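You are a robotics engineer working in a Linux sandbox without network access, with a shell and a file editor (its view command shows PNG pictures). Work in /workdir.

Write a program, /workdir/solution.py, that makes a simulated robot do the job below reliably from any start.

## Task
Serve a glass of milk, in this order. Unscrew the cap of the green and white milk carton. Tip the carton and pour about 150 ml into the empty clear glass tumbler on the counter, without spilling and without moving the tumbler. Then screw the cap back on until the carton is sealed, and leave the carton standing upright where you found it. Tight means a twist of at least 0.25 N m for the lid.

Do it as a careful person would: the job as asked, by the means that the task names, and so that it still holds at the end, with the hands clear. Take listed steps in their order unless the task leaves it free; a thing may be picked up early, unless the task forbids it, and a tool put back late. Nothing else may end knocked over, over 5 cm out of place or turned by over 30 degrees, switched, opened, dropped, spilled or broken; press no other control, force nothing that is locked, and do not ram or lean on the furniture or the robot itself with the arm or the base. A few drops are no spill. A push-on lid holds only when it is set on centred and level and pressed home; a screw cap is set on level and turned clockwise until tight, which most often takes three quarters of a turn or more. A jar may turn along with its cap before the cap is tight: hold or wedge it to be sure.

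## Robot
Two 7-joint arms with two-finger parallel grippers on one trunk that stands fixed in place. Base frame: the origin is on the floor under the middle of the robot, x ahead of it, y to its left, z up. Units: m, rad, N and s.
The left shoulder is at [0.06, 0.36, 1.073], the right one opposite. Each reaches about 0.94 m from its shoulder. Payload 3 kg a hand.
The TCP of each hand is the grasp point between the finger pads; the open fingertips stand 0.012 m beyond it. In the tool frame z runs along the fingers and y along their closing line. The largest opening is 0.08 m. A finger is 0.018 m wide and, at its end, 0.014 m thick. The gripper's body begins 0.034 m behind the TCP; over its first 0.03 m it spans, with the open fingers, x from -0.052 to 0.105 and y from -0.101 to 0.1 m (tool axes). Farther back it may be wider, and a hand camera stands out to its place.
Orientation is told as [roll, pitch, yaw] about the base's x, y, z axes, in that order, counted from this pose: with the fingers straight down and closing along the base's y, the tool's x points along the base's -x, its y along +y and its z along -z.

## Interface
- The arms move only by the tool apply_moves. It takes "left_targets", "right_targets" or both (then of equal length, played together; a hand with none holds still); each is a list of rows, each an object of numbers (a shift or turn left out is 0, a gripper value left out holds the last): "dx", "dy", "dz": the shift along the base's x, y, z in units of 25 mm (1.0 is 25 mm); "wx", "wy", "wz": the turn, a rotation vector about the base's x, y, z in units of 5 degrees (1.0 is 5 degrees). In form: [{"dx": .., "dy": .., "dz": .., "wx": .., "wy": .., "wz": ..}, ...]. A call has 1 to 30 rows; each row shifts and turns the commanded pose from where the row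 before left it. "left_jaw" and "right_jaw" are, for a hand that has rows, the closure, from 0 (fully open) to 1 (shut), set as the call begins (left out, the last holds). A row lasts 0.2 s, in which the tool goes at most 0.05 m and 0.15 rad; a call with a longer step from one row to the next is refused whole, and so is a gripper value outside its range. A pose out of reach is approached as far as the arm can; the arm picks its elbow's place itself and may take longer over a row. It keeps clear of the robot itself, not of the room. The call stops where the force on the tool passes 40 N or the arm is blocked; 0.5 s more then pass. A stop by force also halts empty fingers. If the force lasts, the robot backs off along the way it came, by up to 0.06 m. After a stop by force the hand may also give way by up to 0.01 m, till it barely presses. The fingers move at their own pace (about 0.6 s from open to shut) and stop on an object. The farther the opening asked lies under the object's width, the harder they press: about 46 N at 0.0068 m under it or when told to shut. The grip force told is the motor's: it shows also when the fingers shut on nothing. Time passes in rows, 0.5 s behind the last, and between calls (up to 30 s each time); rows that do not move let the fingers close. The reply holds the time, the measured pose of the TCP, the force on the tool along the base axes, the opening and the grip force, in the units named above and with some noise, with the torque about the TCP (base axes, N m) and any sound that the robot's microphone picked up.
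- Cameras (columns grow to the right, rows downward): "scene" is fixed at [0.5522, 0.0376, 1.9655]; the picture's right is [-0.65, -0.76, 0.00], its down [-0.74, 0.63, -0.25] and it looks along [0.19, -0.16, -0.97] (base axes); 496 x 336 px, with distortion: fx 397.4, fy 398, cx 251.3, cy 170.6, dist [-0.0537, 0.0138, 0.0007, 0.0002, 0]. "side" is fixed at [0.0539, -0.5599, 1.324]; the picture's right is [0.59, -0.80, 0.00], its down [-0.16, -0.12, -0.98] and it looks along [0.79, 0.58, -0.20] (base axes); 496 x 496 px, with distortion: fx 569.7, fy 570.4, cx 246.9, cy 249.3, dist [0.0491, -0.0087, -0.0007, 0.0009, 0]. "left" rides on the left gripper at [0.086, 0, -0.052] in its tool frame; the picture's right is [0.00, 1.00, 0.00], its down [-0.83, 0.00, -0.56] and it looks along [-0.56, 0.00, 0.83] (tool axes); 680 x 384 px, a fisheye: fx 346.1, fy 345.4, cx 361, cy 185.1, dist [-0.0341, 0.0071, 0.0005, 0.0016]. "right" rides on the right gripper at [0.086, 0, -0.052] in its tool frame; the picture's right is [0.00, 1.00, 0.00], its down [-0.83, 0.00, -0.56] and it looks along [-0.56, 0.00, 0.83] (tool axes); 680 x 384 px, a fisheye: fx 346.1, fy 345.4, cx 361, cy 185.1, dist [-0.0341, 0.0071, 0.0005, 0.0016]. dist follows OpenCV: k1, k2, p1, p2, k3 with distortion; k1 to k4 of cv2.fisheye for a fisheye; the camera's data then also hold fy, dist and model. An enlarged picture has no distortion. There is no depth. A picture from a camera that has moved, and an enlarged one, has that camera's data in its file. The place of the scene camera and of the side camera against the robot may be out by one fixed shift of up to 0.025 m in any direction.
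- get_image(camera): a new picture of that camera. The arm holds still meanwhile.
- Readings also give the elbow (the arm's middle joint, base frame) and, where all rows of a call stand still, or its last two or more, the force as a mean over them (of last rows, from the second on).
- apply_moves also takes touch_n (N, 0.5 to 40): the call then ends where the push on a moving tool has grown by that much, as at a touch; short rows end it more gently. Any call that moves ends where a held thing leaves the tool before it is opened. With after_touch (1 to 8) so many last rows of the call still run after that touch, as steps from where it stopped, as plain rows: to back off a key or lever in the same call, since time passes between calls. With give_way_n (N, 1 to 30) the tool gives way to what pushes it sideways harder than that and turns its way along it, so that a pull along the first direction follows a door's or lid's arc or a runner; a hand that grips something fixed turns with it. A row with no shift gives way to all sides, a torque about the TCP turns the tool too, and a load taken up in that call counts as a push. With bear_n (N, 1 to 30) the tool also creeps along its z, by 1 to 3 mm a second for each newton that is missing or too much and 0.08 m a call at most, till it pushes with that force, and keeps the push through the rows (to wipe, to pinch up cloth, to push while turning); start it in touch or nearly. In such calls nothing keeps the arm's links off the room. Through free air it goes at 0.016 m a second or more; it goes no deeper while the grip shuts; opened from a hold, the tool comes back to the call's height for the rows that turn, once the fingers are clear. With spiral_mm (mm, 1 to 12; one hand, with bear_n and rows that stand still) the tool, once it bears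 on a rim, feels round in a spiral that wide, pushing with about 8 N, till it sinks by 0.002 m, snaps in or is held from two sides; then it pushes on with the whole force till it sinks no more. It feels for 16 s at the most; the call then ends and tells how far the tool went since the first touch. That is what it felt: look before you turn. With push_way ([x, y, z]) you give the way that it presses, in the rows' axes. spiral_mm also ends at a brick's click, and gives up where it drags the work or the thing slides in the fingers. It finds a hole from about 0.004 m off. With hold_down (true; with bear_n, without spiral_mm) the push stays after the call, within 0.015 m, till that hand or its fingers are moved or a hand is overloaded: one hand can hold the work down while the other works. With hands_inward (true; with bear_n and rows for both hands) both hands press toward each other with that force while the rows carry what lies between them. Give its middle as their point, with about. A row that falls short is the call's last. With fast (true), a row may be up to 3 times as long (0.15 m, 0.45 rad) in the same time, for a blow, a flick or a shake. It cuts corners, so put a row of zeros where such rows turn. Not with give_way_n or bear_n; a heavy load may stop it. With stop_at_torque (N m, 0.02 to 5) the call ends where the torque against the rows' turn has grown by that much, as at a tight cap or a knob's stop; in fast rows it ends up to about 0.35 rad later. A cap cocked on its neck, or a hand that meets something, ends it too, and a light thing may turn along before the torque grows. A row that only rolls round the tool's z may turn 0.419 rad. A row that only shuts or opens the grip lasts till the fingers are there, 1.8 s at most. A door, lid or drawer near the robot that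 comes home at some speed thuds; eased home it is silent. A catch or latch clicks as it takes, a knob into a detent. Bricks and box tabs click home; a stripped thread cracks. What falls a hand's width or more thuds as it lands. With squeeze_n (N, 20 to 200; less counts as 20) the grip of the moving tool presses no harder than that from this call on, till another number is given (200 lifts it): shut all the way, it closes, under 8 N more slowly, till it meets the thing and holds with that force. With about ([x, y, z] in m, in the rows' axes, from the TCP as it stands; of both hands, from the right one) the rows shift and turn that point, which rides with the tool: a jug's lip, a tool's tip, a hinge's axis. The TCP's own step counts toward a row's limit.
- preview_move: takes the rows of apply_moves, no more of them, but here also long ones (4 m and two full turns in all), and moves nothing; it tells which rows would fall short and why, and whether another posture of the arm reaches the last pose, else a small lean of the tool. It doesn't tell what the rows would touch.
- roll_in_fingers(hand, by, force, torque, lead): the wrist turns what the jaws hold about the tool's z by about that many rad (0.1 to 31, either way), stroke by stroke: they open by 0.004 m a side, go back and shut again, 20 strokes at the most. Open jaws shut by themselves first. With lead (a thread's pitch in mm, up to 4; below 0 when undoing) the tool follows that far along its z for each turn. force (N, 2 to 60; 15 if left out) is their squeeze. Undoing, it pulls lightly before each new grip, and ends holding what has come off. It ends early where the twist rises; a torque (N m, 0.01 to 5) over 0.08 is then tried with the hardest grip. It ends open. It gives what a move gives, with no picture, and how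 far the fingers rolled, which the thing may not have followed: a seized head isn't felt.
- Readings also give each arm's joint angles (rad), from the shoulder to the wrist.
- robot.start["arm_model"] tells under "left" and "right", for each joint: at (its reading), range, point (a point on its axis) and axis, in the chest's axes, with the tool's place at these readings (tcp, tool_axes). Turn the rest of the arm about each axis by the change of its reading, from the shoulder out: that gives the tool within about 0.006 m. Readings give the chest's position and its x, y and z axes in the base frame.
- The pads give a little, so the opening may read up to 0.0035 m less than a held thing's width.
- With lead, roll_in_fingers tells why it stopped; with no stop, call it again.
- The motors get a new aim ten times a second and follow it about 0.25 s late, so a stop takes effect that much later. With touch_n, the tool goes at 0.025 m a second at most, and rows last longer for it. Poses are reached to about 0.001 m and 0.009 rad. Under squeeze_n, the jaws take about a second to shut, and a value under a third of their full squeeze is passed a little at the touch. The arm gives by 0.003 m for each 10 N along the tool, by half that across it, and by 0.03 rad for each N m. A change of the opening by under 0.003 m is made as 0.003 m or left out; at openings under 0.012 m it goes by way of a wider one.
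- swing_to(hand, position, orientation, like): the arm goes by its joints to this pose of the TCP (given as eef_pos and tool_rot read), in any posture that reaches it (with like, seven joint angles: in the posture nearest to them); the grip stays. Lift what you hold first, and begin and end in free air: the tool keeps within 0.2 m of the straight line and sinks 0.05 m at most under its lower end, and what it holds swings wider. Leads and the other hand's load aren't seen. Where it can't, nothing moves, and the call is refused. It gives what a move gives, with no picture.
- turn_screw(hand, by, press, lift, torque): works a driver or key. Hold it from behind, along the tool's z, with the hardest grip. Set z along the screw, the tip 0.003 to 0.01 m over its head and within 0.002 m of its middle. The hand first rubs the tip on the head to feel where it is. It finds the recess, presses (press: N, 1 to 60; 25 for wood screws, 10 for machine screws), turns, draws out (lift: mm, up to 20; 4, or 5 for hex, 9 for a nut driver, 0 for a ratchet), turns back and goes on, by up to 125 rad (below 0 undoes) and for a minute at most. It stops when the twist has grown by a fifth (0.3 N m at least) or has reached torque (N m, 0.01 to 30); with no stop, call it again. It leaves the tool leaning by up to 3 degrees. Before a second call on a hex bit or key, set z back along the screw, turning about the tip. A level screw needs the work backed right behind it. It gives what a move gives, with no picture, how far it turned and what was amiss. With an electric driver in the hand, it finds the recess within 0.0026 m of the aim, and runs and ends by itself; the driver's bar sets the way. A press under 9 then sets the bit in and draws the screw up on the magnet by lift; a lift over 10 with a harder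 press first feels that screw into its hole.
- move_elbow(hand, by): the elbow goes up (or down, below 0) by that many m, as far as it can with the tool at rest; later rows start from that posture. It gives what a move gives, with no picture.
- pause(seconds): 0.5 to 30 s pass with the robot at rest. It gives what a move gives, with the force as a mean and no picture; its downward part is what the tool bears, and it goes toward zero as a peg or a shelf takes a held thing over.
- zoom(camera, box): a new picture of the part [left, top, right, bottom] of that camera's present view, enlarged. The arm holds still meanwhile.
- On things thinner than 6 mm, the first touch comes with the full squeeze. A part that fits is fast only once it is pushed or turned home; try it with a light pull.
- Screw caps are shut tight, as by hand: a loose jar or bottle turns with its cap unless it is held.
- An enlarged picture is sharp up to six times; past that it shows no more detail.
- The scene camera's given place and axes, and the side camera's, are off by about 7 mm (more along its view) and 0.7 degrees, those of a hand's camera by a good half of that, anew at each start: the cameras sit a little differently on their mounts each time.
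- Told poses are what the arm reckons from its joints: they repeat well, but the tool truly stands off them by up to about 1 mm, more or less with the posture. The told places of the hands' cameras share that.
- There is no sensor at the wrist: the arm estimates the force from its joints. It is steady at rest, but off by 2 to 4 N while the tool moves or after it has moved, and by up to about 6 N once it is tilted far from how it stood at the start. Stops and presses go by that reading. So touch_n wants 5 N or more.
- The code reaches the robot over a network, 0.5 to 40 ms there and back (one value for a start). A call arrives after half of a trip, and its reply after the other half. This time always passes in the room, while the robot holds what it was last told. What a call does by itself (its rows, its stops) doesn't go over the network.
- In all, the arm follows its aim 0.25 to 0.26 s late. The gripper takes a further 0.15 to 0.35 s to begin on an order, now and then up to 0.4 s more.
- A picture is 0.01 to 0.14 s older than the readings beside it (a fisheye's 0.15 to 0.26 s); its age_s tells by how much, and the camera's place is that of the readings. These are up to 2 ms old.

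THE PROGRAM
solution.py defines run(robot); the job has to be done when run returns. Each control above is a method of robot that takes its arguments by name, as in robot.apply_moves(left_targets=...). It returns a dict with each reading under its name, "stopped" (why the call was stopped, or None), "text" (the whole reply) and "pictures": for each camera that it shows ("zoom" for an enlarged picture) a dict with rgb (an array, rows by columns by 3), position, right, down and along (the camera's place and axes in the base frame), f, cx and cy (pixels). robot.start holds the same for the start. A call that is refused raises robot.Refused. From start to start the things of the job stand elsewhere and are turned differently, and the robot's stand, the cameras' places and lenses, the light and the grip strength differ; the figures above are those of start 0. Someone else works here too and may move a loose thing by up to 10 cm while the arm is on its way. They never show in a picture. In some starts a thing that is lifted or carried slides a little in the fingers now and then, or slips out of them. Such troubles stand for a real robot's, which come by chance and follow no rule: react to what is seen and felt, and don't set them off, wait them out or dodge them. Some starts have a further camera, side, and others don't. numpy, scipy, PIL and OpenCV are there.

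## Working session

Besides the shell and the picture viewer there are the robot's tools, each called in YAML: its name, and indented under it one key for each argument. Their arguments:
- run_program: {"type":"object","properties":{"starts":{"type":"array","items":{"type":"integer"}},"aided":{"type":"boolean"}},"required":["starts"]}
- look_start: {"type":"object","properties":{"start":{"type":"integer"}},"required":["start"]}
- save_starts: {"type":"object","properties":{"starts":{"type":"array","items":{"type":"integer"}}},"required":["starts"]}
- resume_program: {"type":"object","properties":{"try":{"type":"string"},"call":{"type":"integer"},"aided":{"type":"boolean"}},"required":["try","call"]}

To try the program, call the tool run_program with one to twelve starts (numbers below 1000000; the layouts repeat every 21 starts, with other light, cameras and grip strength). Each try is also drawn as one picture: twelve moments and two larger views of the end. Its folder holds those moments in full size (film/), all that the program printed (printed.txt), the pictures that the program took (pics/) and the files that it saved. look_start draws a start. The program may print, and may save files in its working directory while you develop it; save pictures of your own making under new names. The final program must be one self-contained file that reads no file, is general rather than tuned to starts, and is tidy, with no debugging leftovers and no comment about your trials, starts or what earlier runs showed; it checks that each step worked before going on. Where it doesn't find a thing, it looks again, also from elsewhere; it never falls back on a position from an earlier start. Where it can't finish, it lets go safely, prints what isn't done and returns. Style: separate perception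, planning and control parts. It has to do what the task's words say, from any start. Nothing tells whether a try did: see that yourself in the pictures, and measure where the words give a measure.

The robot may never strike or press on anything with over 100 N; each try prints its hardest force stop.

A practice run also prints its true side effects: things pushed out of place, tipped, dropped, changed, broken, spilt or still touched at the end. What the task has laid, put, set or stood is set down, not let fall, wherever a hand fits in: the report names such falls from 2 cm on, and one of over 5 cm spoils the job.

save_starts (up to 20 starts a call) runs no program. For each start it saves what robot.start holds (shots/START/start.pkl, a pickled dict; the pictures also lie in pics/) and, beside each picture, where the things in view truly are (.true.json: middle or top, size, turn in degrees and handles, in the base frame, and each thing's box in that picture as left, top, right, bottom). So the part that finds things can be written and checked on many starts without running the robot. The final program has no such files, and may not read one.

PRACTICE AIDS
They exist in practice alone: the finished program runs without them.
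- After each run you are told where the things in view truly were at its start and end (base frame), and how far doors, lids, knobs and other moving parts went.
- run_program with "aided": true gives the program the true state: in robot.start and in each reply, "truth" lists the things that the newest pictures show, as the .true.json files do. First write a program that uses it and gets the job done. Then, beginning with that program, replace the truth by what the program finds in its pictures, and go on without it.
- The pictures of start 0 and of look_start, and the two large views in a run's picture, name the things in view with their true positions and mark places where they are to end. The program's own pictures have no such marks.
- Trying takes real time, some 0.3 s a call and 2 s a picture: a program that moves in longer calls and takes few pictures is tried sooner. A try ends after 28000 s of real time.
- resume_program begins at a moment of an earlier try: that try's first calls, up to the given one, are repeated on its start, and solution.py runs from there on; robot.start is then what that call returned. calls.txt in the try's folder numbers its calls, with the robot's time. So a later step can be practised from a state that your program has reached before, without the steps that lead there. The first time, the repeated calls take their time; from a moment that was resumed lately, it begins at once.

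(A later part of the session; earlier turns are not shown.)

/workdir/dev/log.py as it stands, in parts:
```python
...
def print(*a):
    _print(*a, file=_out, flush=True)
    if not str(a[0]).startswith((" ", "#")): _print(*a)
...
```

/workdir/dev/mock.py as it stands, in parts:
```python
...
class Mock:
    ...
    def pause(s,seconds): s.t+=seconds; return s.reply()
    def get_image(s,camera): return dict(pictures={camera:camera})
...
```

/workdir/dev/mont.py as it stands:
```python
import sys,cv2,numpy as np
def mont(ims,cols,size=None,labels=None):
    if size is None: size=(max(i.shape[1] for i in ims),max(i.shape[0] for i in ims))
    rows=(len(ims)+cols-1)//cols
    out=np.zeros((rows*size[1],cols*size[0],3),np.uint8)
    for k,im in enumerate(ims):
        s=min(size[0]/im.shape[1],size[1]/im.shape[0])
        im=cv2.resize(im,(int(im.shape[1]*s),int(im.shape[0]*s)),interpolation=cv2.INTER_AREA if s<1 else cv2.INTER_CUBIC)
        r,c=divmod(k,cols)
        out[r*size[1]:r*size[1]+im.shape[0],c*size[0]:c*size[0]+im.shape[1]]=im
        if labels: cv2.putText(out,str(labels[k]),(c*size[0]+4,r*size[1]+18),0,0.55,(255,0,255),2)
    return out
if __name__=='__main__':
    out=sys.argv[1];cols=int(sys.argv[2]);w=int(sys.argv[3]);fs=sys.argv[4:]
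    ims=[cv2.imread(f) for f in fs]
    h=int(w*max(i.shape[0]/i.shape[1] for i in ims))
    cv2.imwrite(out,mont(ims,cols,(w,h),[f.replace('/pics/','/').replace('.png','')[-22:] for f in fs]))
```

run_program:
  starts: [248,249,250,251,252,253,254,255,256,257,258,259]

```text
start 248: the program ran to its end; ended at 431 s after 277 calls; force stops 0; side effects: none; picture: runs/046_start248/film.png
truly, at the start (base frame, m): milk carton middle [0.779, -0.017, 1.016], turned -98.0 degrees; tumbler middle [0.806, -0.287, 0.946], turned 8.0 degrees; lid middle [0.779, -0.017, 1.131], turned -98.0 degrees
truly, at the end (base frame, m): milk carton middle [0.779, -0.016, 1.016], turned -98.0 degrees; tumbler middle [0.806, -0.287, 0.946], turned 8.0 degrees
truly, parts that move: microwave door turns from 0 (shut) to 100 (open) degrees: 0 at the start, 0 to 0 on the way, 0 at the end; microwave power dial turns from 0 (shut) to 180 (open) degrees: 180 at the start, 180 to 180 on the way, 180 at the end; microwave timer dial turns from 0 (shut) to 300 (open) degrees: 0 at the start, 0 to 0 on the way, 0 at the end; microwave turntable turns from 0 (shut) to 90 (open) degrees: 0 at the start, 0 to 0 on the way, 0 at the end
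An attempt to unscrew the cap was broken off: it found no way there; nothing moved.
The glass holds about 147 ml.

start 249: the program ran to its end; ended at 312 s after 227 calls; force stops 0; side effects: none; picture: runs/046_start249/film.png
truly, at the start (base frame, m): milk carton middle [0.784, 0.005, 1.016], turned 30.0 degrees; tumbler middle [0.797, -0.135, 0.946], turned 43.0 degrees; lid middle [0.784, 0.005, 1.131], turned 30.0 degrees
truly, at the end (base frame, m): milk carton middle [0.785, 0.004, 1.016], turned 30.0 degrees; tumbler middle [0.797, -0.135, 0.946], turned 43.0 degrees
truly, parts that move: microwave door turns from 0 (shut) to 100 (open) degrees: 0 at the start, 0 to 0 on the way, 0 at the end; microwave power dial turns from 0 (shut) to 180 (open) degrees: 180 at the start, 180 to 180 on the way, 180 at the end; microwave timer dial turns from 0 (shut) to 300 (open) degrees: 0 at the start, 0 to 0 on the way, 0 at the end; microwave turntable turns from 0 (shut) to 90 (open) degrees: 0 at the start, 0 to 0 on the way, 0 at the end
The glass holds about 151 ml.

start 250: the program ran to its end; ended at 431 s after 219 calls; force stops 0; side effects: milk carton tipped; picture: runs/046_start250/film.png
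truly, at the start (base frame, m): milk carton middle [0.796, 0.08, 1.016], turned 147.0 degrees; tumbler middle [0.754, -0.062, 0.946], turned 174.0 degrees; lid middle [0.796, 0.08, 1.131], turned 147.0 degrees
truly, at the end (base frame, m): milk carton middle [0.554, 0.25, 0.034], turned -92.0 degrees; tumbler middle [0.754, -0.062, 0.946], turned 174.0 degrees
truly, parts that move: microwave door turns from 0 (shut) to 100 (open) degrees: 0 at the start, 0 to 0 on the way, 0 at the end; microwave power dial turns from 0 (shut) to 180 (open) degrees: 180 at the start, 180 to 180 on the way, 180 at the end; microwave timer dial turns from 0 (shut) to 300 (open) degrees: 0 at the start, 0 to 0 on the way, 0 at the end; microwave turntable turns from 0 (shut) to 90 (open) degrees: 0 at the start, 0 to 0 on the way, 0 at the end
An attempt to unscrew the cap was broken off: what the right hand held has slipped.
An attempt to unscrew the cap was broken off: what the right hand held has slipped.
An attempt to unscrew the cap was broken off: the carton or the glass is not found.
Not done: unscrew the cap.
Not done: pour the milk.
An attempt to put the carton back was broken off: the carton or the glass is not found.
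Not done: put the carton back.
The glass holds about 0 ml.

start 251: the program ran to its end; ended at 311 s after 208 calls; force stops 0; side effects: none; picture: runs/046_start251/film.png
truly, at the start (base frame, m): milk carton middle [0.781, 0.103, 1.016], turned 84.0 degrees; tumbler middle [0.808, -0.237, 0.946], turned -113.0 degrees; lid middle [0.781, 0.103, 1.131], turned 84.0 degrees; microwave power dial middle [0.9, -0.354, 1.094], turned to 180.0 degrees (shut 0.0, open 180.0); microwave door middle [0.928, -0.124, 1.041], turned to 0.0 degrees (shut 0.0, open 100.0)
truly, at the end (base frame, m): milk carton middle [0.774, 0.104, 1.016], turned 84.0 degrees; tumbler middle [0.808, -0.237, 0.946], turned -113.0 degrees
truly, parts that move: microwave power dial turns from 0 (shut) to 180 (open) degrees: 180 at the start, 180 to 180 on the way, 180 at the end; microwave door turns from 0 (shut) to 100 (open) degrees: 0 at the start, 0 to 0 on the way, 0 at the end; microwave timer dial turns from 0 (shut) to 300 (open) degrees: 0 at the start, 0 to 0 on the way, 0 at the end; microwave turntable turns from 0 (shut) to 90 (open) degrees: 0 at the start, 0 to 0 on the way, 0 at the end
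The glass holds about 151 ml.

start 252: the program ran to its end; ended at 330 s after 223 calls; force stops 0; side effects: none; picture: runs/046_start252/film.png
truly, at the start (base frame, m): milk carton middle [0.795, 0.083, 1.016], turned -10.0 degrees; tumbler middle [0.811, -0.273, 0.946], turned 152.0 degrees; lid middle [0.795, 0.083, 1.131], turned -10.0 degrees
truly, at the end (base frame, m): milk carton middle [0.795, 0.083, 1.016], turned -11.0 degrees; tumbler middle [0.811, -0.273, 0.946], turned 152.0 degrees
truly, parts that move: microwave door turns from 0 (shut) to 100 (open) degrees: 0 at the start, 0 to 0 on the way, 0 at the end; microwave power dial turns from 0 (shut) to 180 (open) degrees: 180 at the start, 180 to 180 on the way, 180 at the end; microwave timer dial turns from 0 (shut) to 300 (open) degrees: 0 at the start, 0 to 0 on the way, 0 at the end; microwave turntable turns from 0 (shut) to 90 (open) degrees: 0 at the start, 0 to 0 on the way, 0 at the end
The glass holds about 153 ml.

start 253: the program ran to its end; ended at 307 s after 219 calls; force stops 0; side effects: none; picture: runs/046_start253/film.png
truly, at the start (base frame, m): milk carton middle [0.739, 0.147, 1.016], turned -105.0 degrees; tumbler middle [0.734, -0.162, 0.946], turned -100.0 degrees; lid middle [0.739, 0.147, 1.131], turned -105.0 degrees
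truly, at the end (base frame, m): milk carton middle [0.739, 0.148, 1.016], turned -105.0 degrees; tumbler middle [0.734, -0.162, 0.946], turned -100.0 degrees
truly, parts that move: microwave door turns from 0 (shut) to 100 (open) degrees: 0 at the start, 0 to 0 on the way, 0 at the end; microwave power dial turns from 0 (shut) to 180 (open) degrees: 180 at the start, 180 to 180 on the way, 180 at the end; microwave timer dial turns from 0 (shut) to 300 (open) degrees: 0 at the start, 0 to 0 on the way, 0 at the end; microwave turntable turns from 0 (shut) to 90 (open) degrees: 0 at the start, 0 to 0 on the way, 0 at the end
The glass holds about 156 ml.

start 254: the program ran to its end; ended at 310 s after 233 calls; force stops 0; side effects: none; picture: runs/046_start254/film.png
truly, at the start (base frame, m): milk carton middle [0.743, -0.019, 1.016], turned 15.0 degrees; tumbler middle [0.779, -0.161, 0.946], turned -161.0 degrees; lid middle [0.743, -0.019, 1.131], turned 15.0 degrees
truly, at the end (base frame, m): milk carton middle [0.744, -0.02, 1.016], turned 15.0 degrees; tumbler middle [0.779, -0.161, 0.946], turned -161.0 degrees
truly, parts that move: microwave door turns from 0 (shut) to 100 (open) degrees: 0 at the start, 0 to 0 on the way, 0 at the end; microwave power dial turns from 0 (shut) to 180 (open) degrees: 180 at the start, 180 to 180 on the way, 180 at the end; microwave timer dial turns from 0 (shut) to 300 (open) degrees: 0 at the start, 0 to 0 on the way, 0 at the end; microwave turntable turns from 0 (shut) to 90 (open) degrees: 0 at the start, 0 to 0 on the way, 0 at the end
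The glass holds about 154 ml.

start 255: the program ran to its end; ended at 313 s after 213 calls; force stops 0; side effects: none; picture: runs/046_start255/film.png
truly, at the start (base frame, m): milk carton middle [0.843, 0.102, 1.016], turned -129.0 degrees; tumbler middle [0.856, -0.163, 0.946], turned -151.0 degrees; lid middle [0.843, 0.102, 1.131], turned -129.0 degrees
truly, at the end (base frame, m): milk carton middle [0.844, 0.101, 1.016], turned -129.0 degrees; tumbler middle [0.856, -0.163, 0.946], turned -151.0 degrees
truly, parts that move: microwave door turns from 0 (shut) to 100 (open) degrees: 0 at the start, 0 to 0 on the way, 0 at the end; microwave power dial turns from 0 (shut) to 180 (open) degrees: 180 at the start, 180 to 180 on the way, 180 at the end; microwave timer dial turns from 0 (shut) to 300 (open) degrees: 0 at the start, 0 to 0 on the way, 0 at the end; microwave turntable turns from 0 (shut) to 90 (open) degrees: 0 at the start, 0 to 0 on the way, 0 at the end
The glass holds about 153 ml.

start 256: the program ran to its end; ended at 314 s after 216 calls; force stops 0; side effects: none; picture: runs/046_start256/film.png
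truly, at the start (base frame, m): milk carton middle [0.823, -0.092, 1.016], turned 81.0 degrees; tumbler middle [0.691, -0.015, 0.946], turned 76.0 degrees; lid middle [0.823, -0.092, 1.131], turned 81.0 degrees
truly, at the end (base frame, m): milk carton middle [0.821, -0.093, 1.016], turned 80.0 degrees; tumbler middle [0.691, -0.015, 0.946], turned 76.0 degrees
truly, parts that move: microwave door turns from 0 (shut) to 100 (open) degrees: 0 at the start, 0 to 0 on the way, 0 at the end; microwave power dial turns from 0 (shut) to 180 (open) degrees: 180 at the start, 180 to 180 on the way, 180 at the end; microwave timer dial turns from 0 (shut) to 300 (open) degrees: 0 at the start, 0 to 0 on the way, 0 at the end; microwave turntable turns from 0 (shut) to 90 (open) degrees: 0 at the start, 0 to 0 on the way, 0 at the end
The glass holds about 153 ml.

start 257: the program ran to its end; ended at 321 s after 232 calls; force stops 0; side effects: none; picture: runs/046_start257/film.png
truly, at the start (base frame, m): milk carton middle [0.809, 0.068, 1.016], turned -107.0 degrees; tumbler middle [0.779, -0.157, 0.946], turned 60.0 degrees; lid middle [0.809, 0.068, 1.131], turned -107.0 degrees; microwave power dial middle [0.9, -0.404, 1.094], turned to 180.0 degrees (shut 0.0, open 180.0); microwave door middle [0.928, -0.174, 1.041], turned to 0.0 degrees (shut 0.0, open 100.0); microwave timer dial middle [0.9, -0.404, 0.997], turned to 0.0 degrees (shut 0.0, open 300.0)
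truly, at the end (base frame, m): milk carton middle [0.808, 0.069, 1.016], turned -107.0 degrees; tumbler middle [0.779, -0.157, 0.946], turned 60.0 degrees
truly, parts that move: microwave power dial turns from 0 (shut) to 180 (open) degrees: 180 at the start, 180 to 180 on the way, 180 at the end; microwave door turns from 0 (shut) to 100 (open) degrees: 0 at the start, 0 to 0 on the way, 0 at the end; microwave timer dial turns from 0 (shut) to 300 (open) degrees: 0 at the start, 0 to 0 on the way, 0 at the end; microwave turntable turns from 0 (shut) to 90 (open) degrees: 0 at the start, 0 to 0 on the way, 0 at the end
The glass holds about 154 ml.

start 258: the program ran to its end; ended at 318 s after 215 calls; force stops 0; side effects: none; picture: runs/046_start258/film.png
truly, at the start (base frame, m): milk carton middle [0.928, 0.106, 1.016], turned -171.0 degrees; tumbler middle [0.918, -0.121, 0.946], turned -162.0 degrees
truly, at the end (base frame, m): milk carton middle [0.928, 0.106, 1.016], turned -171.0 degrees; tumbler middle [0.918, -0.121, 0.946], turned -162.0 degrees
truly, parts that move: microwave door turns from 0 (shut) to 100 (open) degrees: 0 at the start, 0 to 0 on the way, 0 at the end; microwave power dial turns from 0 (shut) to 180 (open) degrees: 180 at the start, 180 to 180 on the way, 180 at the end; microwave timer dial turns from 0 (shut) to 300 (open) degrees: 0 at the start, 0 to 0 on the way, 0 at the end; microwave turntable turns from 0 (shut) to 90 (open) degrees: 0 at the start, 0 to 0 on the way, 0 at the end
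The glass holds about 153 ml.

start 259: the program ran to its end; ended at 332 s after 227 calls; force stops 0; side effects: none; picture: runs/046_start259/film.png
truly, at the start (base frame, m): milk carton middle [0.819, 0.094, 1.016], turned 69.0 degrees; tumbler middle [0.81, -0.198, 0.946], turned -62.0 degrees; lid middle [0.819, 0.094, 1.131], turned 69.0 degrees
truly, at the end (base frame, m): milk carton middle [0.817, 0.094, 1.016], turned 69.0 degrees; tumbler middle [0.81, -0.198, 0.946], turned -62.0 degrees
truly, parts that move: microwave door turns from 0 (shut) to 100 (open) degrees: 0 at the start, 0 to 0 on the way, 0 at the end; microwave power dial turns from 0 (shut) to 180 (open) degrees: 180 at the start, 180 to 180 on the way, 180 at the end; microwave timer dial turns from 0 (shut) to 300 (open) degrees: 0 at the start, 0 to 0 on the way, 0 at the end; microwave turntable turns from 0 (shut) to 90 (open) degrees: 0 at the start, 0 to 0 on the way, 0 at the end
The glass holds about 154 ml.
```

View /workdir/runs/046_start250/film.png

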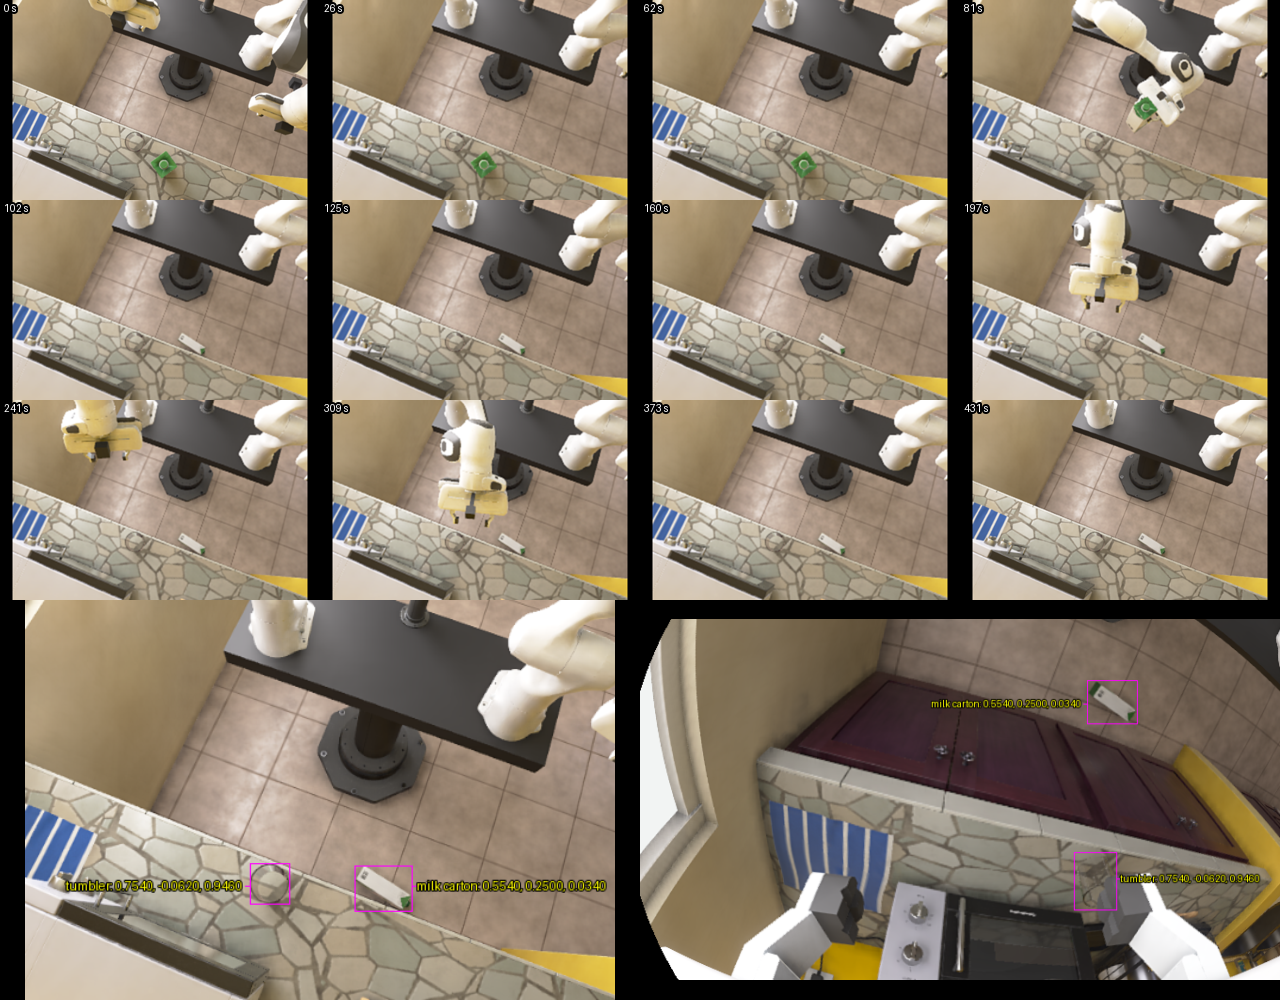

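```bash
cd /workdir/runs; ls 046_start250 046_start250/pics | tr '\n' ' '; echo; sed -n 25,125p 046_start250/calls.txt | cut -c1-200 | paste - - - | column -t; cat /tmp/mont.py; cat ../dev/again.py
```

```text
046_start250: calls.txt film film.png pics printed.txt solution.py  046_start250/pics: 000_left.json 000_left.png 000_right.json 000_right.png 000_scene.json 000_scene.png 000_side.json 000_side.png 003_scene.json 003_scene.png 005_left.json 005_left.png 007_left.json 007_left.png 010_left.json 010_left.png 013_left.json 013_left.png 015_left.json 015_left.png 020_right.json 020_right.png 023_right.json 023_right.png 025_right.json 025_right.png 028_right.json 028_right.png 030_right.json 030_right.png 037_scene.json 037_scene.png 039_right.json 039_right.png 040_scene.json 040_scene.png 042_scene.json 042_scene.png 045_right.json 045_right.png 048_right.json 048_right.png 050_right.json 050_right.png 053_right.json 053_right.png 061_right.json 061_right.png 073_scene.json 073_scene.png 075_left.json 075_left.png 077_left.json 077_left.png 080_left.json 080_left.png 083_left.json 083_left.png 085_left.json 085_left.png 090_right.json 090_right.png 092_right.json 092_right.png 095_right.json 095_right.png 097_right.json 097_right.png 100_right.json 100_right.png 107_scene.json 107_scene.png 109_left.json 109_left.png 111_left.json 111_left.png 113_left.json 113_left.png 116_left.json 116_left.png 118_left.json 118_left.png 123_right.json 123_right.png 125_right.json 125_right.png 127_right.json 127_right.png 130_right.json 130_right.png 132_right.json 132_right.png 138_scene.json 138_scene.png 140_left.json 140_left.png 142_left.json 142_left.png 144_left.json 144_left.png 147_left.json 147_left.png 149_left.json 149_left.png 154_right.json 154_right.png 156_right.json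 156_right.png 158_right.json 158_right.png 160_right.json 160_right.png 163_right.json 163_right.png 169_scene.json 169_scene.png 171_left.json 171_left.png 173_left.json 173_left.png 175_left.json 175_left.png 177_left.json 177_left.png 180_left.json 180_left.png 184_right.json 184_right.png 186_right.json 186_right.png 188_right.json 188_right.png 191_right.json 191_right.png 193_right.json 193_right.png 199_scene.json 199_scene.png 201_left.json 201_left.png 203_left.json 203_left.png 205_left.json 205_left.png 207_left.json 207_left.png 209_left.json 209_left.png 214_right.json 214_right.png 216_right.json 216_right.png 218_right.json 218_right.png 220_right.json 220_right.png 222_right.json 222_right.png 228_scene.json 228_scene.png 230_left.json 230_left.png 232_left.json 232_left.png 234_left.json 234_left.png 236_left.json 236_left.png 238_left.json 238_left.png 243_right.json 243_right.png 245_right.json 245_right.png 247_right.json 247_right.png 249_right.json 249_right.png 251_right.json 251_right.png 
import sys,cv2,numpy as np,glob,os
d=sys.argv[1]; ims=[]
for n in sys.argv[2:]:
    f=glob.glob(f'{d}/pics/{int(n):03d}_*.png')[0]; im=cv2.imread(f)
    im=cv2.resize(im,(int(im.shape[1]*300/im.shape[0]),300)); im=np.pad(im,((0,0),(0,532-im.shape[1]),(0,0)))
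    cv2.putText(im,os.path.basename(f),(5,20),0,0.7,(0,0,255),2); ims.append(im)
while len(ims)%3: ims.append(np.zeros_like(ims[0]))
cv2.imwrite('/workdir/v/m_'+d[-3:]+'.png',np.vstack([np.hstack(ims[i:i+3]) for i in range(0,len(ims),3)]))


def run(robot):
    import pickle
    P = {210: ([0.8009, -0.2833, 1.0653], [0.002, -0.611, 1.134], [0.119, 0.506, -0.155, 1.482, 0.756, 1.019, -1.506]), 306: ([0.7538, -0.3113, 1.0876], [-0.005, -0.611, 1.134], [0.229, 0.344, -0.318, 1.677, 0.801, 1.035, -1.581]), 221: ([0.7967, -0.2655, 1.0881], [-0.002, -0.606, 0.876], [-0.375, 0.449, 0.522, 1.635, 0.328, 0.707, -1.03])}
    t = robot.pause(seconds=0.5)["clock"]; p, o, q = P[min(P, key=lambda k: abs(k - t))]
    robot.swing_to(hand="right", position=[p[0] - 0.04, p[1] - 0.03, p[2] + 0.12], orientation=o, like=q)
    robot.swing_to(hand="right", position=p, orientation=o, like=q); robot.pause(seconds=1)
    a = robot.get_image(camera="right")["pictures"]["right"]; robot.pause(seconds=30)
    pickle.dump([a, robot.get_image(camera="right")["pictures"]["right"]], open("again.pkl", "wb"))bash: column: command not found
```

```bash
cd /workdir/runs; sed -n 20,110p 046_start248/calls.txt | cut -c1-200 | paste - - - | column -t
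```

```text
bash: column: command not found
```

```bash
cd /workdir/runs; sed -n 30,70p 046_start250/calls.txt | paste - - - ; python /tmp/mont.py 046_start250 39 45 48 50 53 61; echo; sed -n 20,110p 046_start248/calls.txt | paste - - - - ; ls 046_start250/film
```

```text
30 65.9 s get_image	31 68.1 s apply_moves	32 68.1 s get_image
33 68.2 s get_image	34 69.9 s apply_moves	35 69.9 s get_image
36 72.2 s apply_moves	37 73.8 s apply_moves	38 73.8 s get_image
39 75.2 s apply_moves	40 75.2 s get_image	41 76.7 s apply_moves
42 76.7 s get_image	43 81.0 s apply_moves	44 81.0 s get_image
45 83.2 s apply_moves	46 84.0 s apply_moves	47 84.7 s apply_moves
48 85.8 s apply_moves	49 86.5 s apply_moves	50 89.4 s apply_moves
51 89.4 s get_image	52 90.9 s apply_moves	53 91.7 s apply_moves
54 94.6 s apply_moves	55 96.8 s apply_moves	56 98.3 s apply_moves
57 101.7 s swing_to	58 102.4 s apply_moves	59 103.1 s apply_moves
60 103.1 s get_image	61 105.4 s apply_moves	62 105.5 s get_image
63 107.4 s apply_moves	64 107.4 s get_image	65 110.1 s apply_moves
66 110.1 s get_image	67 116.5 s apply_moves	68 116.5 s get_image
69 118.8 s apply_moves	70 118.8 s get_image	

20 34.3 s apply_moves	21 34.3 s get_image	22 40.6 s apply_moves	23 40.6 s get_image
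24 43.0 s apply_moves	25 43.0 s get_image	26 49.1 s apply_moves	27 50.4 s swing_to
28 68.8 s apply_moves	29 70.3 s apply_moves	30 71.0 s apply_moves	31 71.7 s apply_moves
32 72.4 s apply_moves	33 73.1 s apply_moves	34 73.8 s swing_to	35 74.5 s apply_moves
36 75.2 s apply_moves	37 75.2 s get_image	38 77.5 s apply_moves	39 77.5 s get_image
40 79.5 s apply_moves	41 79.5 s get_image	42 82.2 s apply_moves	43 82.2 s get_image
44 88.5 s apply_moves	45 88.5 s get_image	46 90.8 s apply_moves	47 90.8 s get_image
48 96.9 s apply_moves	49 98.3 s swing_to	50 100.6 s apply_moves	51 100.6 s get_image
52 102.5 s apply_moves	53 102.5 s get_image	54 105.2 s apply_moves	55 105.2 s get_image
56 111.6 s apply_moves	57 111.6 s get_image	58 113.9 s apply_moves	59 113.9 s get_image
60 120.0 s apply_moves	61 121.4 s swing_to	62 136.9 s apply_moves	63 141.8 s swing_to
64 141.9 s get_image	65 144.0 s apply_moves	66 144.0 s get_image	67 144.0 s get_image
68 145.8 s apply_moves	69 145.8 s get_image	70 148.1 s apply_moves	71 149.4 s apply_moves
72 149.4 s get_image	73 150.8 s apply_moves	74 150.8 s get_image	75 152.7 s apply_moves
76 152.7 s get_image	77 156.1 s apply_moves	78 156.1 s get_image	79 157.8 s apply_moves
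80 157.8 s get_image	81 158.6 s apply_moves	82 161.5 s apply_moves	83 161.5 s get_image
84 164.2 s apply_moves	85 164.2 s get_image	86 169.7 s apply_moves	87 169.8 s get_image
88 169.8 s get_image	89 174.1 s apply_moves	90 176.2 s apply_moves	91 207.7 s roll_in_fingers
92 209.6 s apply_moves	93 210.4 s apply_moves	94 215.8 s apply_moves	95 218.1 s apply_moves
96 219.6 s apply_moves	97 222.4 s apply_moves	98 223.5 s apply_moves	99 225.0 s apply_moves
100 225.1 s get_image	101 225.8 s apply_moves	102 227.5 s apply_moves	103 230.4 s apply_moves
104 231.5 s swing_to	105 234.1 s apply_moves	106 234.1 s get_image	107 235.8 s apply_moves
108 235.8 s get_image	109 238.0 s apply_moves	110 238.0 s get_image	
00_0s.png
01_26s.png
02_62s.png
03_81s.png
04_102s.png
05_125s.png
06_160s.png
07_197s.png
08_241s.png
09_309s.png
10_373s.png
11_431s.png
```

View /workdir/v/m_250.png

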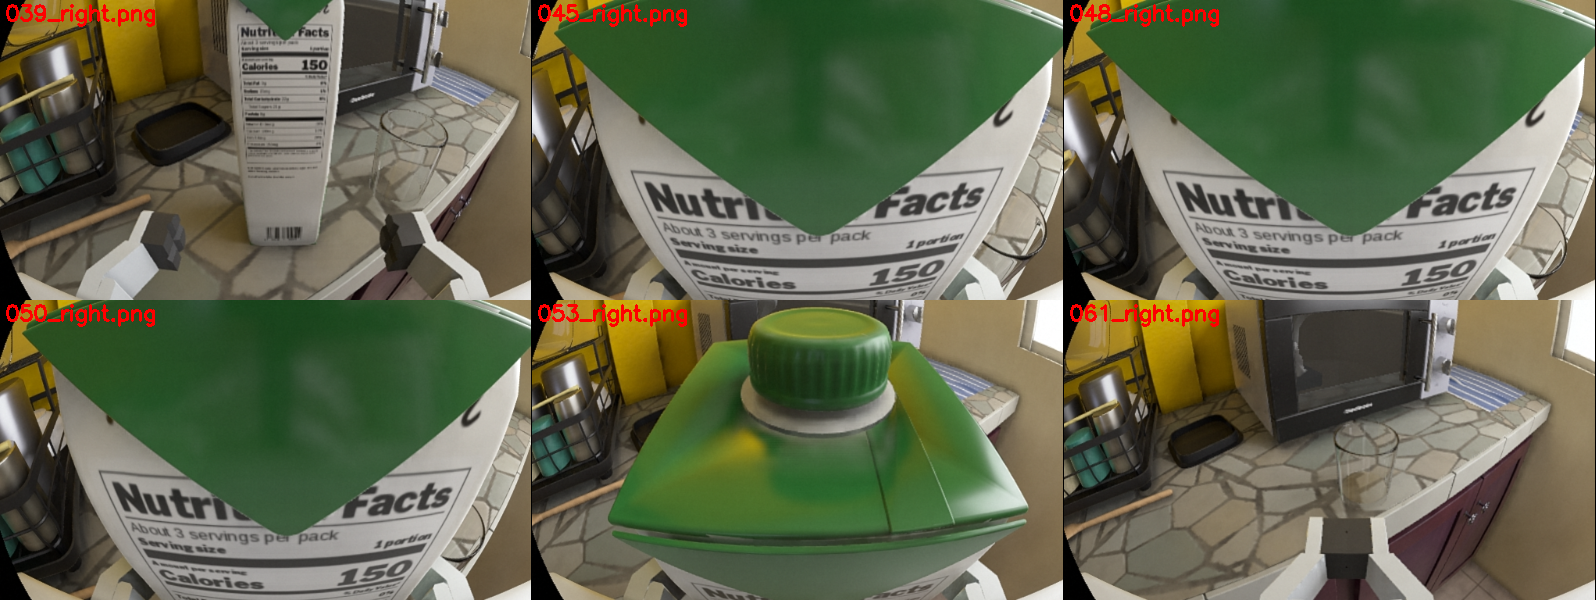

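```bash
cd /workdir; cat > solution.py <<'P'
import numpy as np
def show(tag, r):
    t = [x for x in (r.get("truth") or []) if x["name"] == "milk carton"]
    print(tag, r.get("clock"), r.get("stopped"), r.get("right_eef_pos"), r.get("right_width"), r.get("right_finger_force"), r.get("right_contact_force"), r.get("right_moment"), t and (t[0]["centre"], t[0]["tilt"]))
def run(robot):
    show("start", robot.start); print(robot.start["text"][-300:])
    for k in range(14):
        show("img", robot.get_image(camera="scene"))
        r = robot.pause(seconds=0.5); show("pause", r)
        print([l for l in r["text"].split("\n") if not l.startswith(("left", "right", "chest", "clock"))])
P
```

```text
(no output)
```

resume_program:
  try: "046_start250"
  call: 43
  aided: true

```text
start 250: the program ran to its end; ended at 96 s after 28 calls; force stops 0; side effects: milk carton is still touched; picture: runs/047_start250/film.png
truly, at the start (base frame, m): milk carton middle [0.796, 0.08, 1.016], turned 147.0 degrees; tumbler middle [0.754, -0.062, 0.946], turned 174.0 degrees; lid middle [0.796, 0.08, 1.131], turned 147.0 degrees
truly, at the end (base frame, m): milk carton middle [0.592, 0.075, 1.016], turned 148.0 degrees; tumbler middle [0.754, -0.062, 0.946], turned 174.0 degrees; lid middle [0.579, 0.082, 1.13], turned 148.0 degrees; microwave door middle [0.928, -0.174, 1.041], turned to 0.0 degrees (shut 0.0, open 100.0); steel tumbler middle [0.978, 0.278, 0.999], turned -90.0 degrees
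truly, parts that move: microwave door turns from 0 (shut) to 100 (open) degrees: 0 at the start, 0 to 0 on the way, 0 at the end; microwave power dial turns from 0 (shut) to 180 (open) degrees: 180 at the start, 180 to 180 on the way, 180 at the end; microwave timer dial turns from 0 (shut) to 300 (open) degrees: 0 at the start, 0 to 0 on the way, 0 at the end; microwave turntable turns from 0 (shut) to 90 (open) degrees: 0 at the start, 0 to 0 on the way, 0 at the end
797, 0.0823, 1.0608] 0.067 36.5 [-1.2, 2.1, 1.8] [0.2, 0.23, -0.28] ([0.592, 0.075, 1.016], 8)
[]
img None None None None None None None ([0.592, 0.075, 1.016], 8)
pause 83.1 None [0.5798, 0.0823, 1.0608] 0.067 36.4 [-1.2, 2.1, 1.9] [0.22, 0.24, -0.29] ([0.592, 0.075, 1.016], 8)
[]
img None None None None None None None ([0.592, 0.075, 1.016], 8)
pause 84.2 None [0.5797, 0.0823, 1.0609] 0.067 36.3 [-1.3, 2.0, 1.8] [0.2, 0.22, -0.29] ([0.592, 0.075, 1.016], 8)
[]
img None None None None None None None ([0.592, 0.075, 1.016], 8)
pause 85.2 None [0.5798, 0.0823, 1.0608] 0.067 37.0 [-1.2, 2.0, 1.9] [0.22, 0.23, -0.28] ([0.592, 0.075, 1.016], 8)
[]
img None None None None None None None ([0.592, 0.075, 1.016], 8)
pause 86.2 None [0.5798, 0.0823, 1.0608] 0.067 35.7 [-1.2, 2.1, 1.8] [0.22, 0.22, -0.29] ([0.592, 0.075, 1.016], 8)
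[]
img None None None None None None None ([0.592, 0.075, 1.016], 8)
pause 87.2 None [0.5797, 0.0823, 1.0608] 0.067 36.8 [-1.2, 2.0, 1.9] [0.22, 0.22, -0.28] ([0.592, 0.075, 1.016], 8)
[]
img None None None None None None None ([0.592, 0.075, 1.016], 8)
pause 88.3 None [0.5798, 0.0823, 1.0608] 0.067 36.3 [-1.3, 2.0, 1.9] [0.21, 0.21, -0.29] ([0.592, 0.075, 1.016], 8)
[]
img None None None None None None None ([0.592, 0.075, 1.016], 8)
pause 89.3 None [0.5797, 0.0823, 1.0608] 0.067 36.4 [-1.2, 2.0, 1.8] [0.21, 0.22, -0.28] ([0.592, 0.075, 1.016], 8)
[]
img None None None None None None None ([0.592, 0.075, 1.016], 8)
pause 90.3 None [0.5798, 0.0823, 1.0608] 0.067 36.2 [-1.2, 2.1, 1.9] [0.21, 0.23, -0.27] ([0.592, 0.075, 1.016], 8)
[]
img None None None None None None None ([0.592, 0.075, 1.016], 8)
pause 91.4 None [0.5797, 0.0823, 1.0608] 0.067 36.5 [-1.2, 2.1, 1.9] [0.23, 0.23, -0.28] ([0.592, 0.075, 1.016], 8)
[]
img None None None None None None None ([0.592, 0.075, 1.016], 8)
pause 92.4 None [0.5798, 0.0823, 1.0608] 0.067 36.3 [-1.2, 2.0, 1.9] [0.21, 0.2, -0.27] ([0.592, 0.075, 1.016], 8)
[]
img None None None None None None None ([0.592, 0.075, 1.016], 8)
pause 93.5 None [0.5798, 0.0823, 1.0608] 0.067 36.3 [-1.3, 2.1, 1.9] [0.21, 0.21, -0.27] ([0.592, 0.075, 1.016], 8)
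[]
img None None None None None None None ([0.592, 0.075, 1.016], 8)
pause 94.5 None [0.5798, 0.0823, 1.0608] 0.067 36.2 [-1.3, 2.1, 1.8] [0.22, 0.23, -0.28] ([0.592, 0.075, 1.016], 8)
[]
img None None None None None None None ([0.592, 0.075, 1.016], 8)
pause 95.5 None [0.5797, 0.0823, 1.0608] 0.067 36.7 [-1.2, 2.1, 1.9] [0.21, 0.2, -0.28] ([0.592, 0.075, 1.016], 8)
[]
```

```bash
cd /workdir; cat > solution.py <<'P'
import numpy as np
def show(tag, r):
    t = [x for x in (r.get("truth") or []) if x["name"] == "milk carton"]
    print(tag, r.get("clock"), r.get("stopped"), r.get("right_eef_pos"), r.get("right_tool_rot"), r.get("right_width"), r.get("right_finger_force"), r.get("right_contact_force"), r.get("right_moment"), t and (t[0]["centre"], t[0]["tilt"]))
def run(robot):
    show("start", robot.start); print([l for l in robot.start["text"].split("\n") if not l.startswith(("left", "right", "chest", "clock"))])
    for k in range(2):
        show("img", robot.get_image(camera="scene"))
        r = robot.pause(seconds=0.5); show("pause", r)
P
```

```text
(no output)
```

resume_program:
  try: "046_start250"
  call: 48
  aided: true

```text
start 250: the program ran to its end; ended at 89 s after 4 calls; force stops 0; side effects: milk carton is still touched; picture: runs/048_start250/film.png
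truly, at the start (base frame, m): milk carton middle [0.796, 0.08, 1.016], turned 147.0 degrees; tumbler middle [0.754, -0.062, 0.946], turned 174.0 degrees; lid middle [0.796, 0.08, 1.131], turned 147.0 degrees
truly, at the end (base frame, m): milk carton middle [0.593, 0.076, 1.037], turned 148.0 degrees; tumbler middle [0.754, -0.062, 0.946], turned 174.0 degrees; lid middle [0.578, 0.084, 1.15], turned 148.0 degrees; microwave door middle [0.928, -0.174, 1.041], turned to 0.0 degrees (shut 0.0, open 100.0); steel tumbler middle [0.978, 0.278, 0.999], turned -90.0 degrees
truly, parts that move: microwave door turns from 0 (shut) to 100 (open) degrees: 0 at the start, 0 to 0 on the way, 0 at the end
start 86.5 None [0.5796, 0.0832, 1.0815] [-2.843, 1.566, -0.288] 0.067 36.3 [-1.1, 0.9, -5.3] [0.28, 0.03, -0.14] ([0.592, 0.076, 1.037], 8)
[]
img None None None None None None None None ([0.592, 0.076, 1.037], 8)
pause 87.6 None [0.5797, 0.0832, 1.0816] [-2.861, 1.567, -0.305] 0.067 36.3 [-1.0, 0.9, -5.3] [0.29, 0.03, -0.13] ([0.593, 0.076, 1.037], 8)
img None None None None None None None None ([0.593, 0.076, 1.037], 8)
pause 88.6 None [0.5797, 0.0832, 1.0815] [-2.862, 1.567, -0.305] 0.067 36.5 [-1.1, 0.9, -5.3] [0.28, 0.03, -0.12] ([0.593, 0.076, 1.037], 8)
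```

```bash
cd /workdir; cat runs/047_start250/printed.txt | head -8
```

```text
start 81.0 None [0.5796, 0.0823, 1.0601] 0.067 36.4 [-1.2, 1.3, 1.5] [0.21, 0.23, -0.25] ([0.592, 0.075, 1.016], 8)
ger_force: 36.4
right_joint angles: [0.248, 0.867, 1.03, 1.712, -2.101, 2.077, -0.988]
right_elbow: [0.303, -0.2251, 1.245]
right joints allow a turn about the tool's z of: [3.316, -2.618]
chest position: [0.0001, -0.0001, 1.073]
chest axes: [[1.0, 0.0, -0.0001], [0.0, 1.0, 0.0], [0.0001, 0.0, 1.0]]
img None None None None None None None ([0.592, 0.075, 1.016], 8)
```

resume_program:
  try: "046_start250"
  call: 51
  aided: true

```text
start 250: the program ran to its end; ended at 92 s after 4 calls; force stops 0; side effects: milk carton is still touched; picture: runs/049_start250/film.png
truly, at the start (base frame, m): milk carton middle [0.796, 0.08, 1.016], turned 147.0 degrees; tumbler middle [0.754, -0.062, 0.946], turned 174.0 degrees; lid middle [0.796, 0.08, 1.131], turned 147.0 degrees
truly, at the end (base frame, m): milk carton middle [0.592, 0.076, 1.037], turned 148.0 degrees; tumbler middle [0.754, -0.062, 0.946], turned 174.0 degrees; lid middle [0.578, 0.083, 1.15], turned 148.0 degrees; microwave door middle [0.928, -0.174, 1.041], turned to 0.0 degrees (shut 0.0, open 100.0); steel tumbler middle [0.978, 0.278, 0.999], turned -90.0 degrees
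truly, parts that move: microwave door turns from 0 (shut) to 100 (open) degrees: 0 at the start, 0 to 0 on the way, 0 at the end
start 90.2 None [0.58, 0.0832, 1.0812] [-2.876, 1.567, -0.321] 0.067 36.1 [0.6, 2.2, -4.2] [0.15, 0.2, -0.18] ([0.593, 0.076, 1.037], 8)
['taken']
img None None None None None None None None ([0.593, 0.076, 1.037], 8)
pause 91.2 None [0.5798, 0.0833, 1.0814] [-2.864, 1.568, -0.307] 0.067 36.2 [0.5, 2.2, -4.1] [0.17, 0.21, -0.17] ([0.593, 0.076, 1.037], 8)
img None None None None None None None None ([0.593, 0.076, 1.037], 8)
pause 92.3 None [0.5798, 0.0833, 1.0813] [-2.867, 1.567, -0.313] 0.067 36.2 [0.5, 2.2, -4.1] [0.16, 0.2, -0.17] ([0.592, 0.076, 1.037], 8)
```

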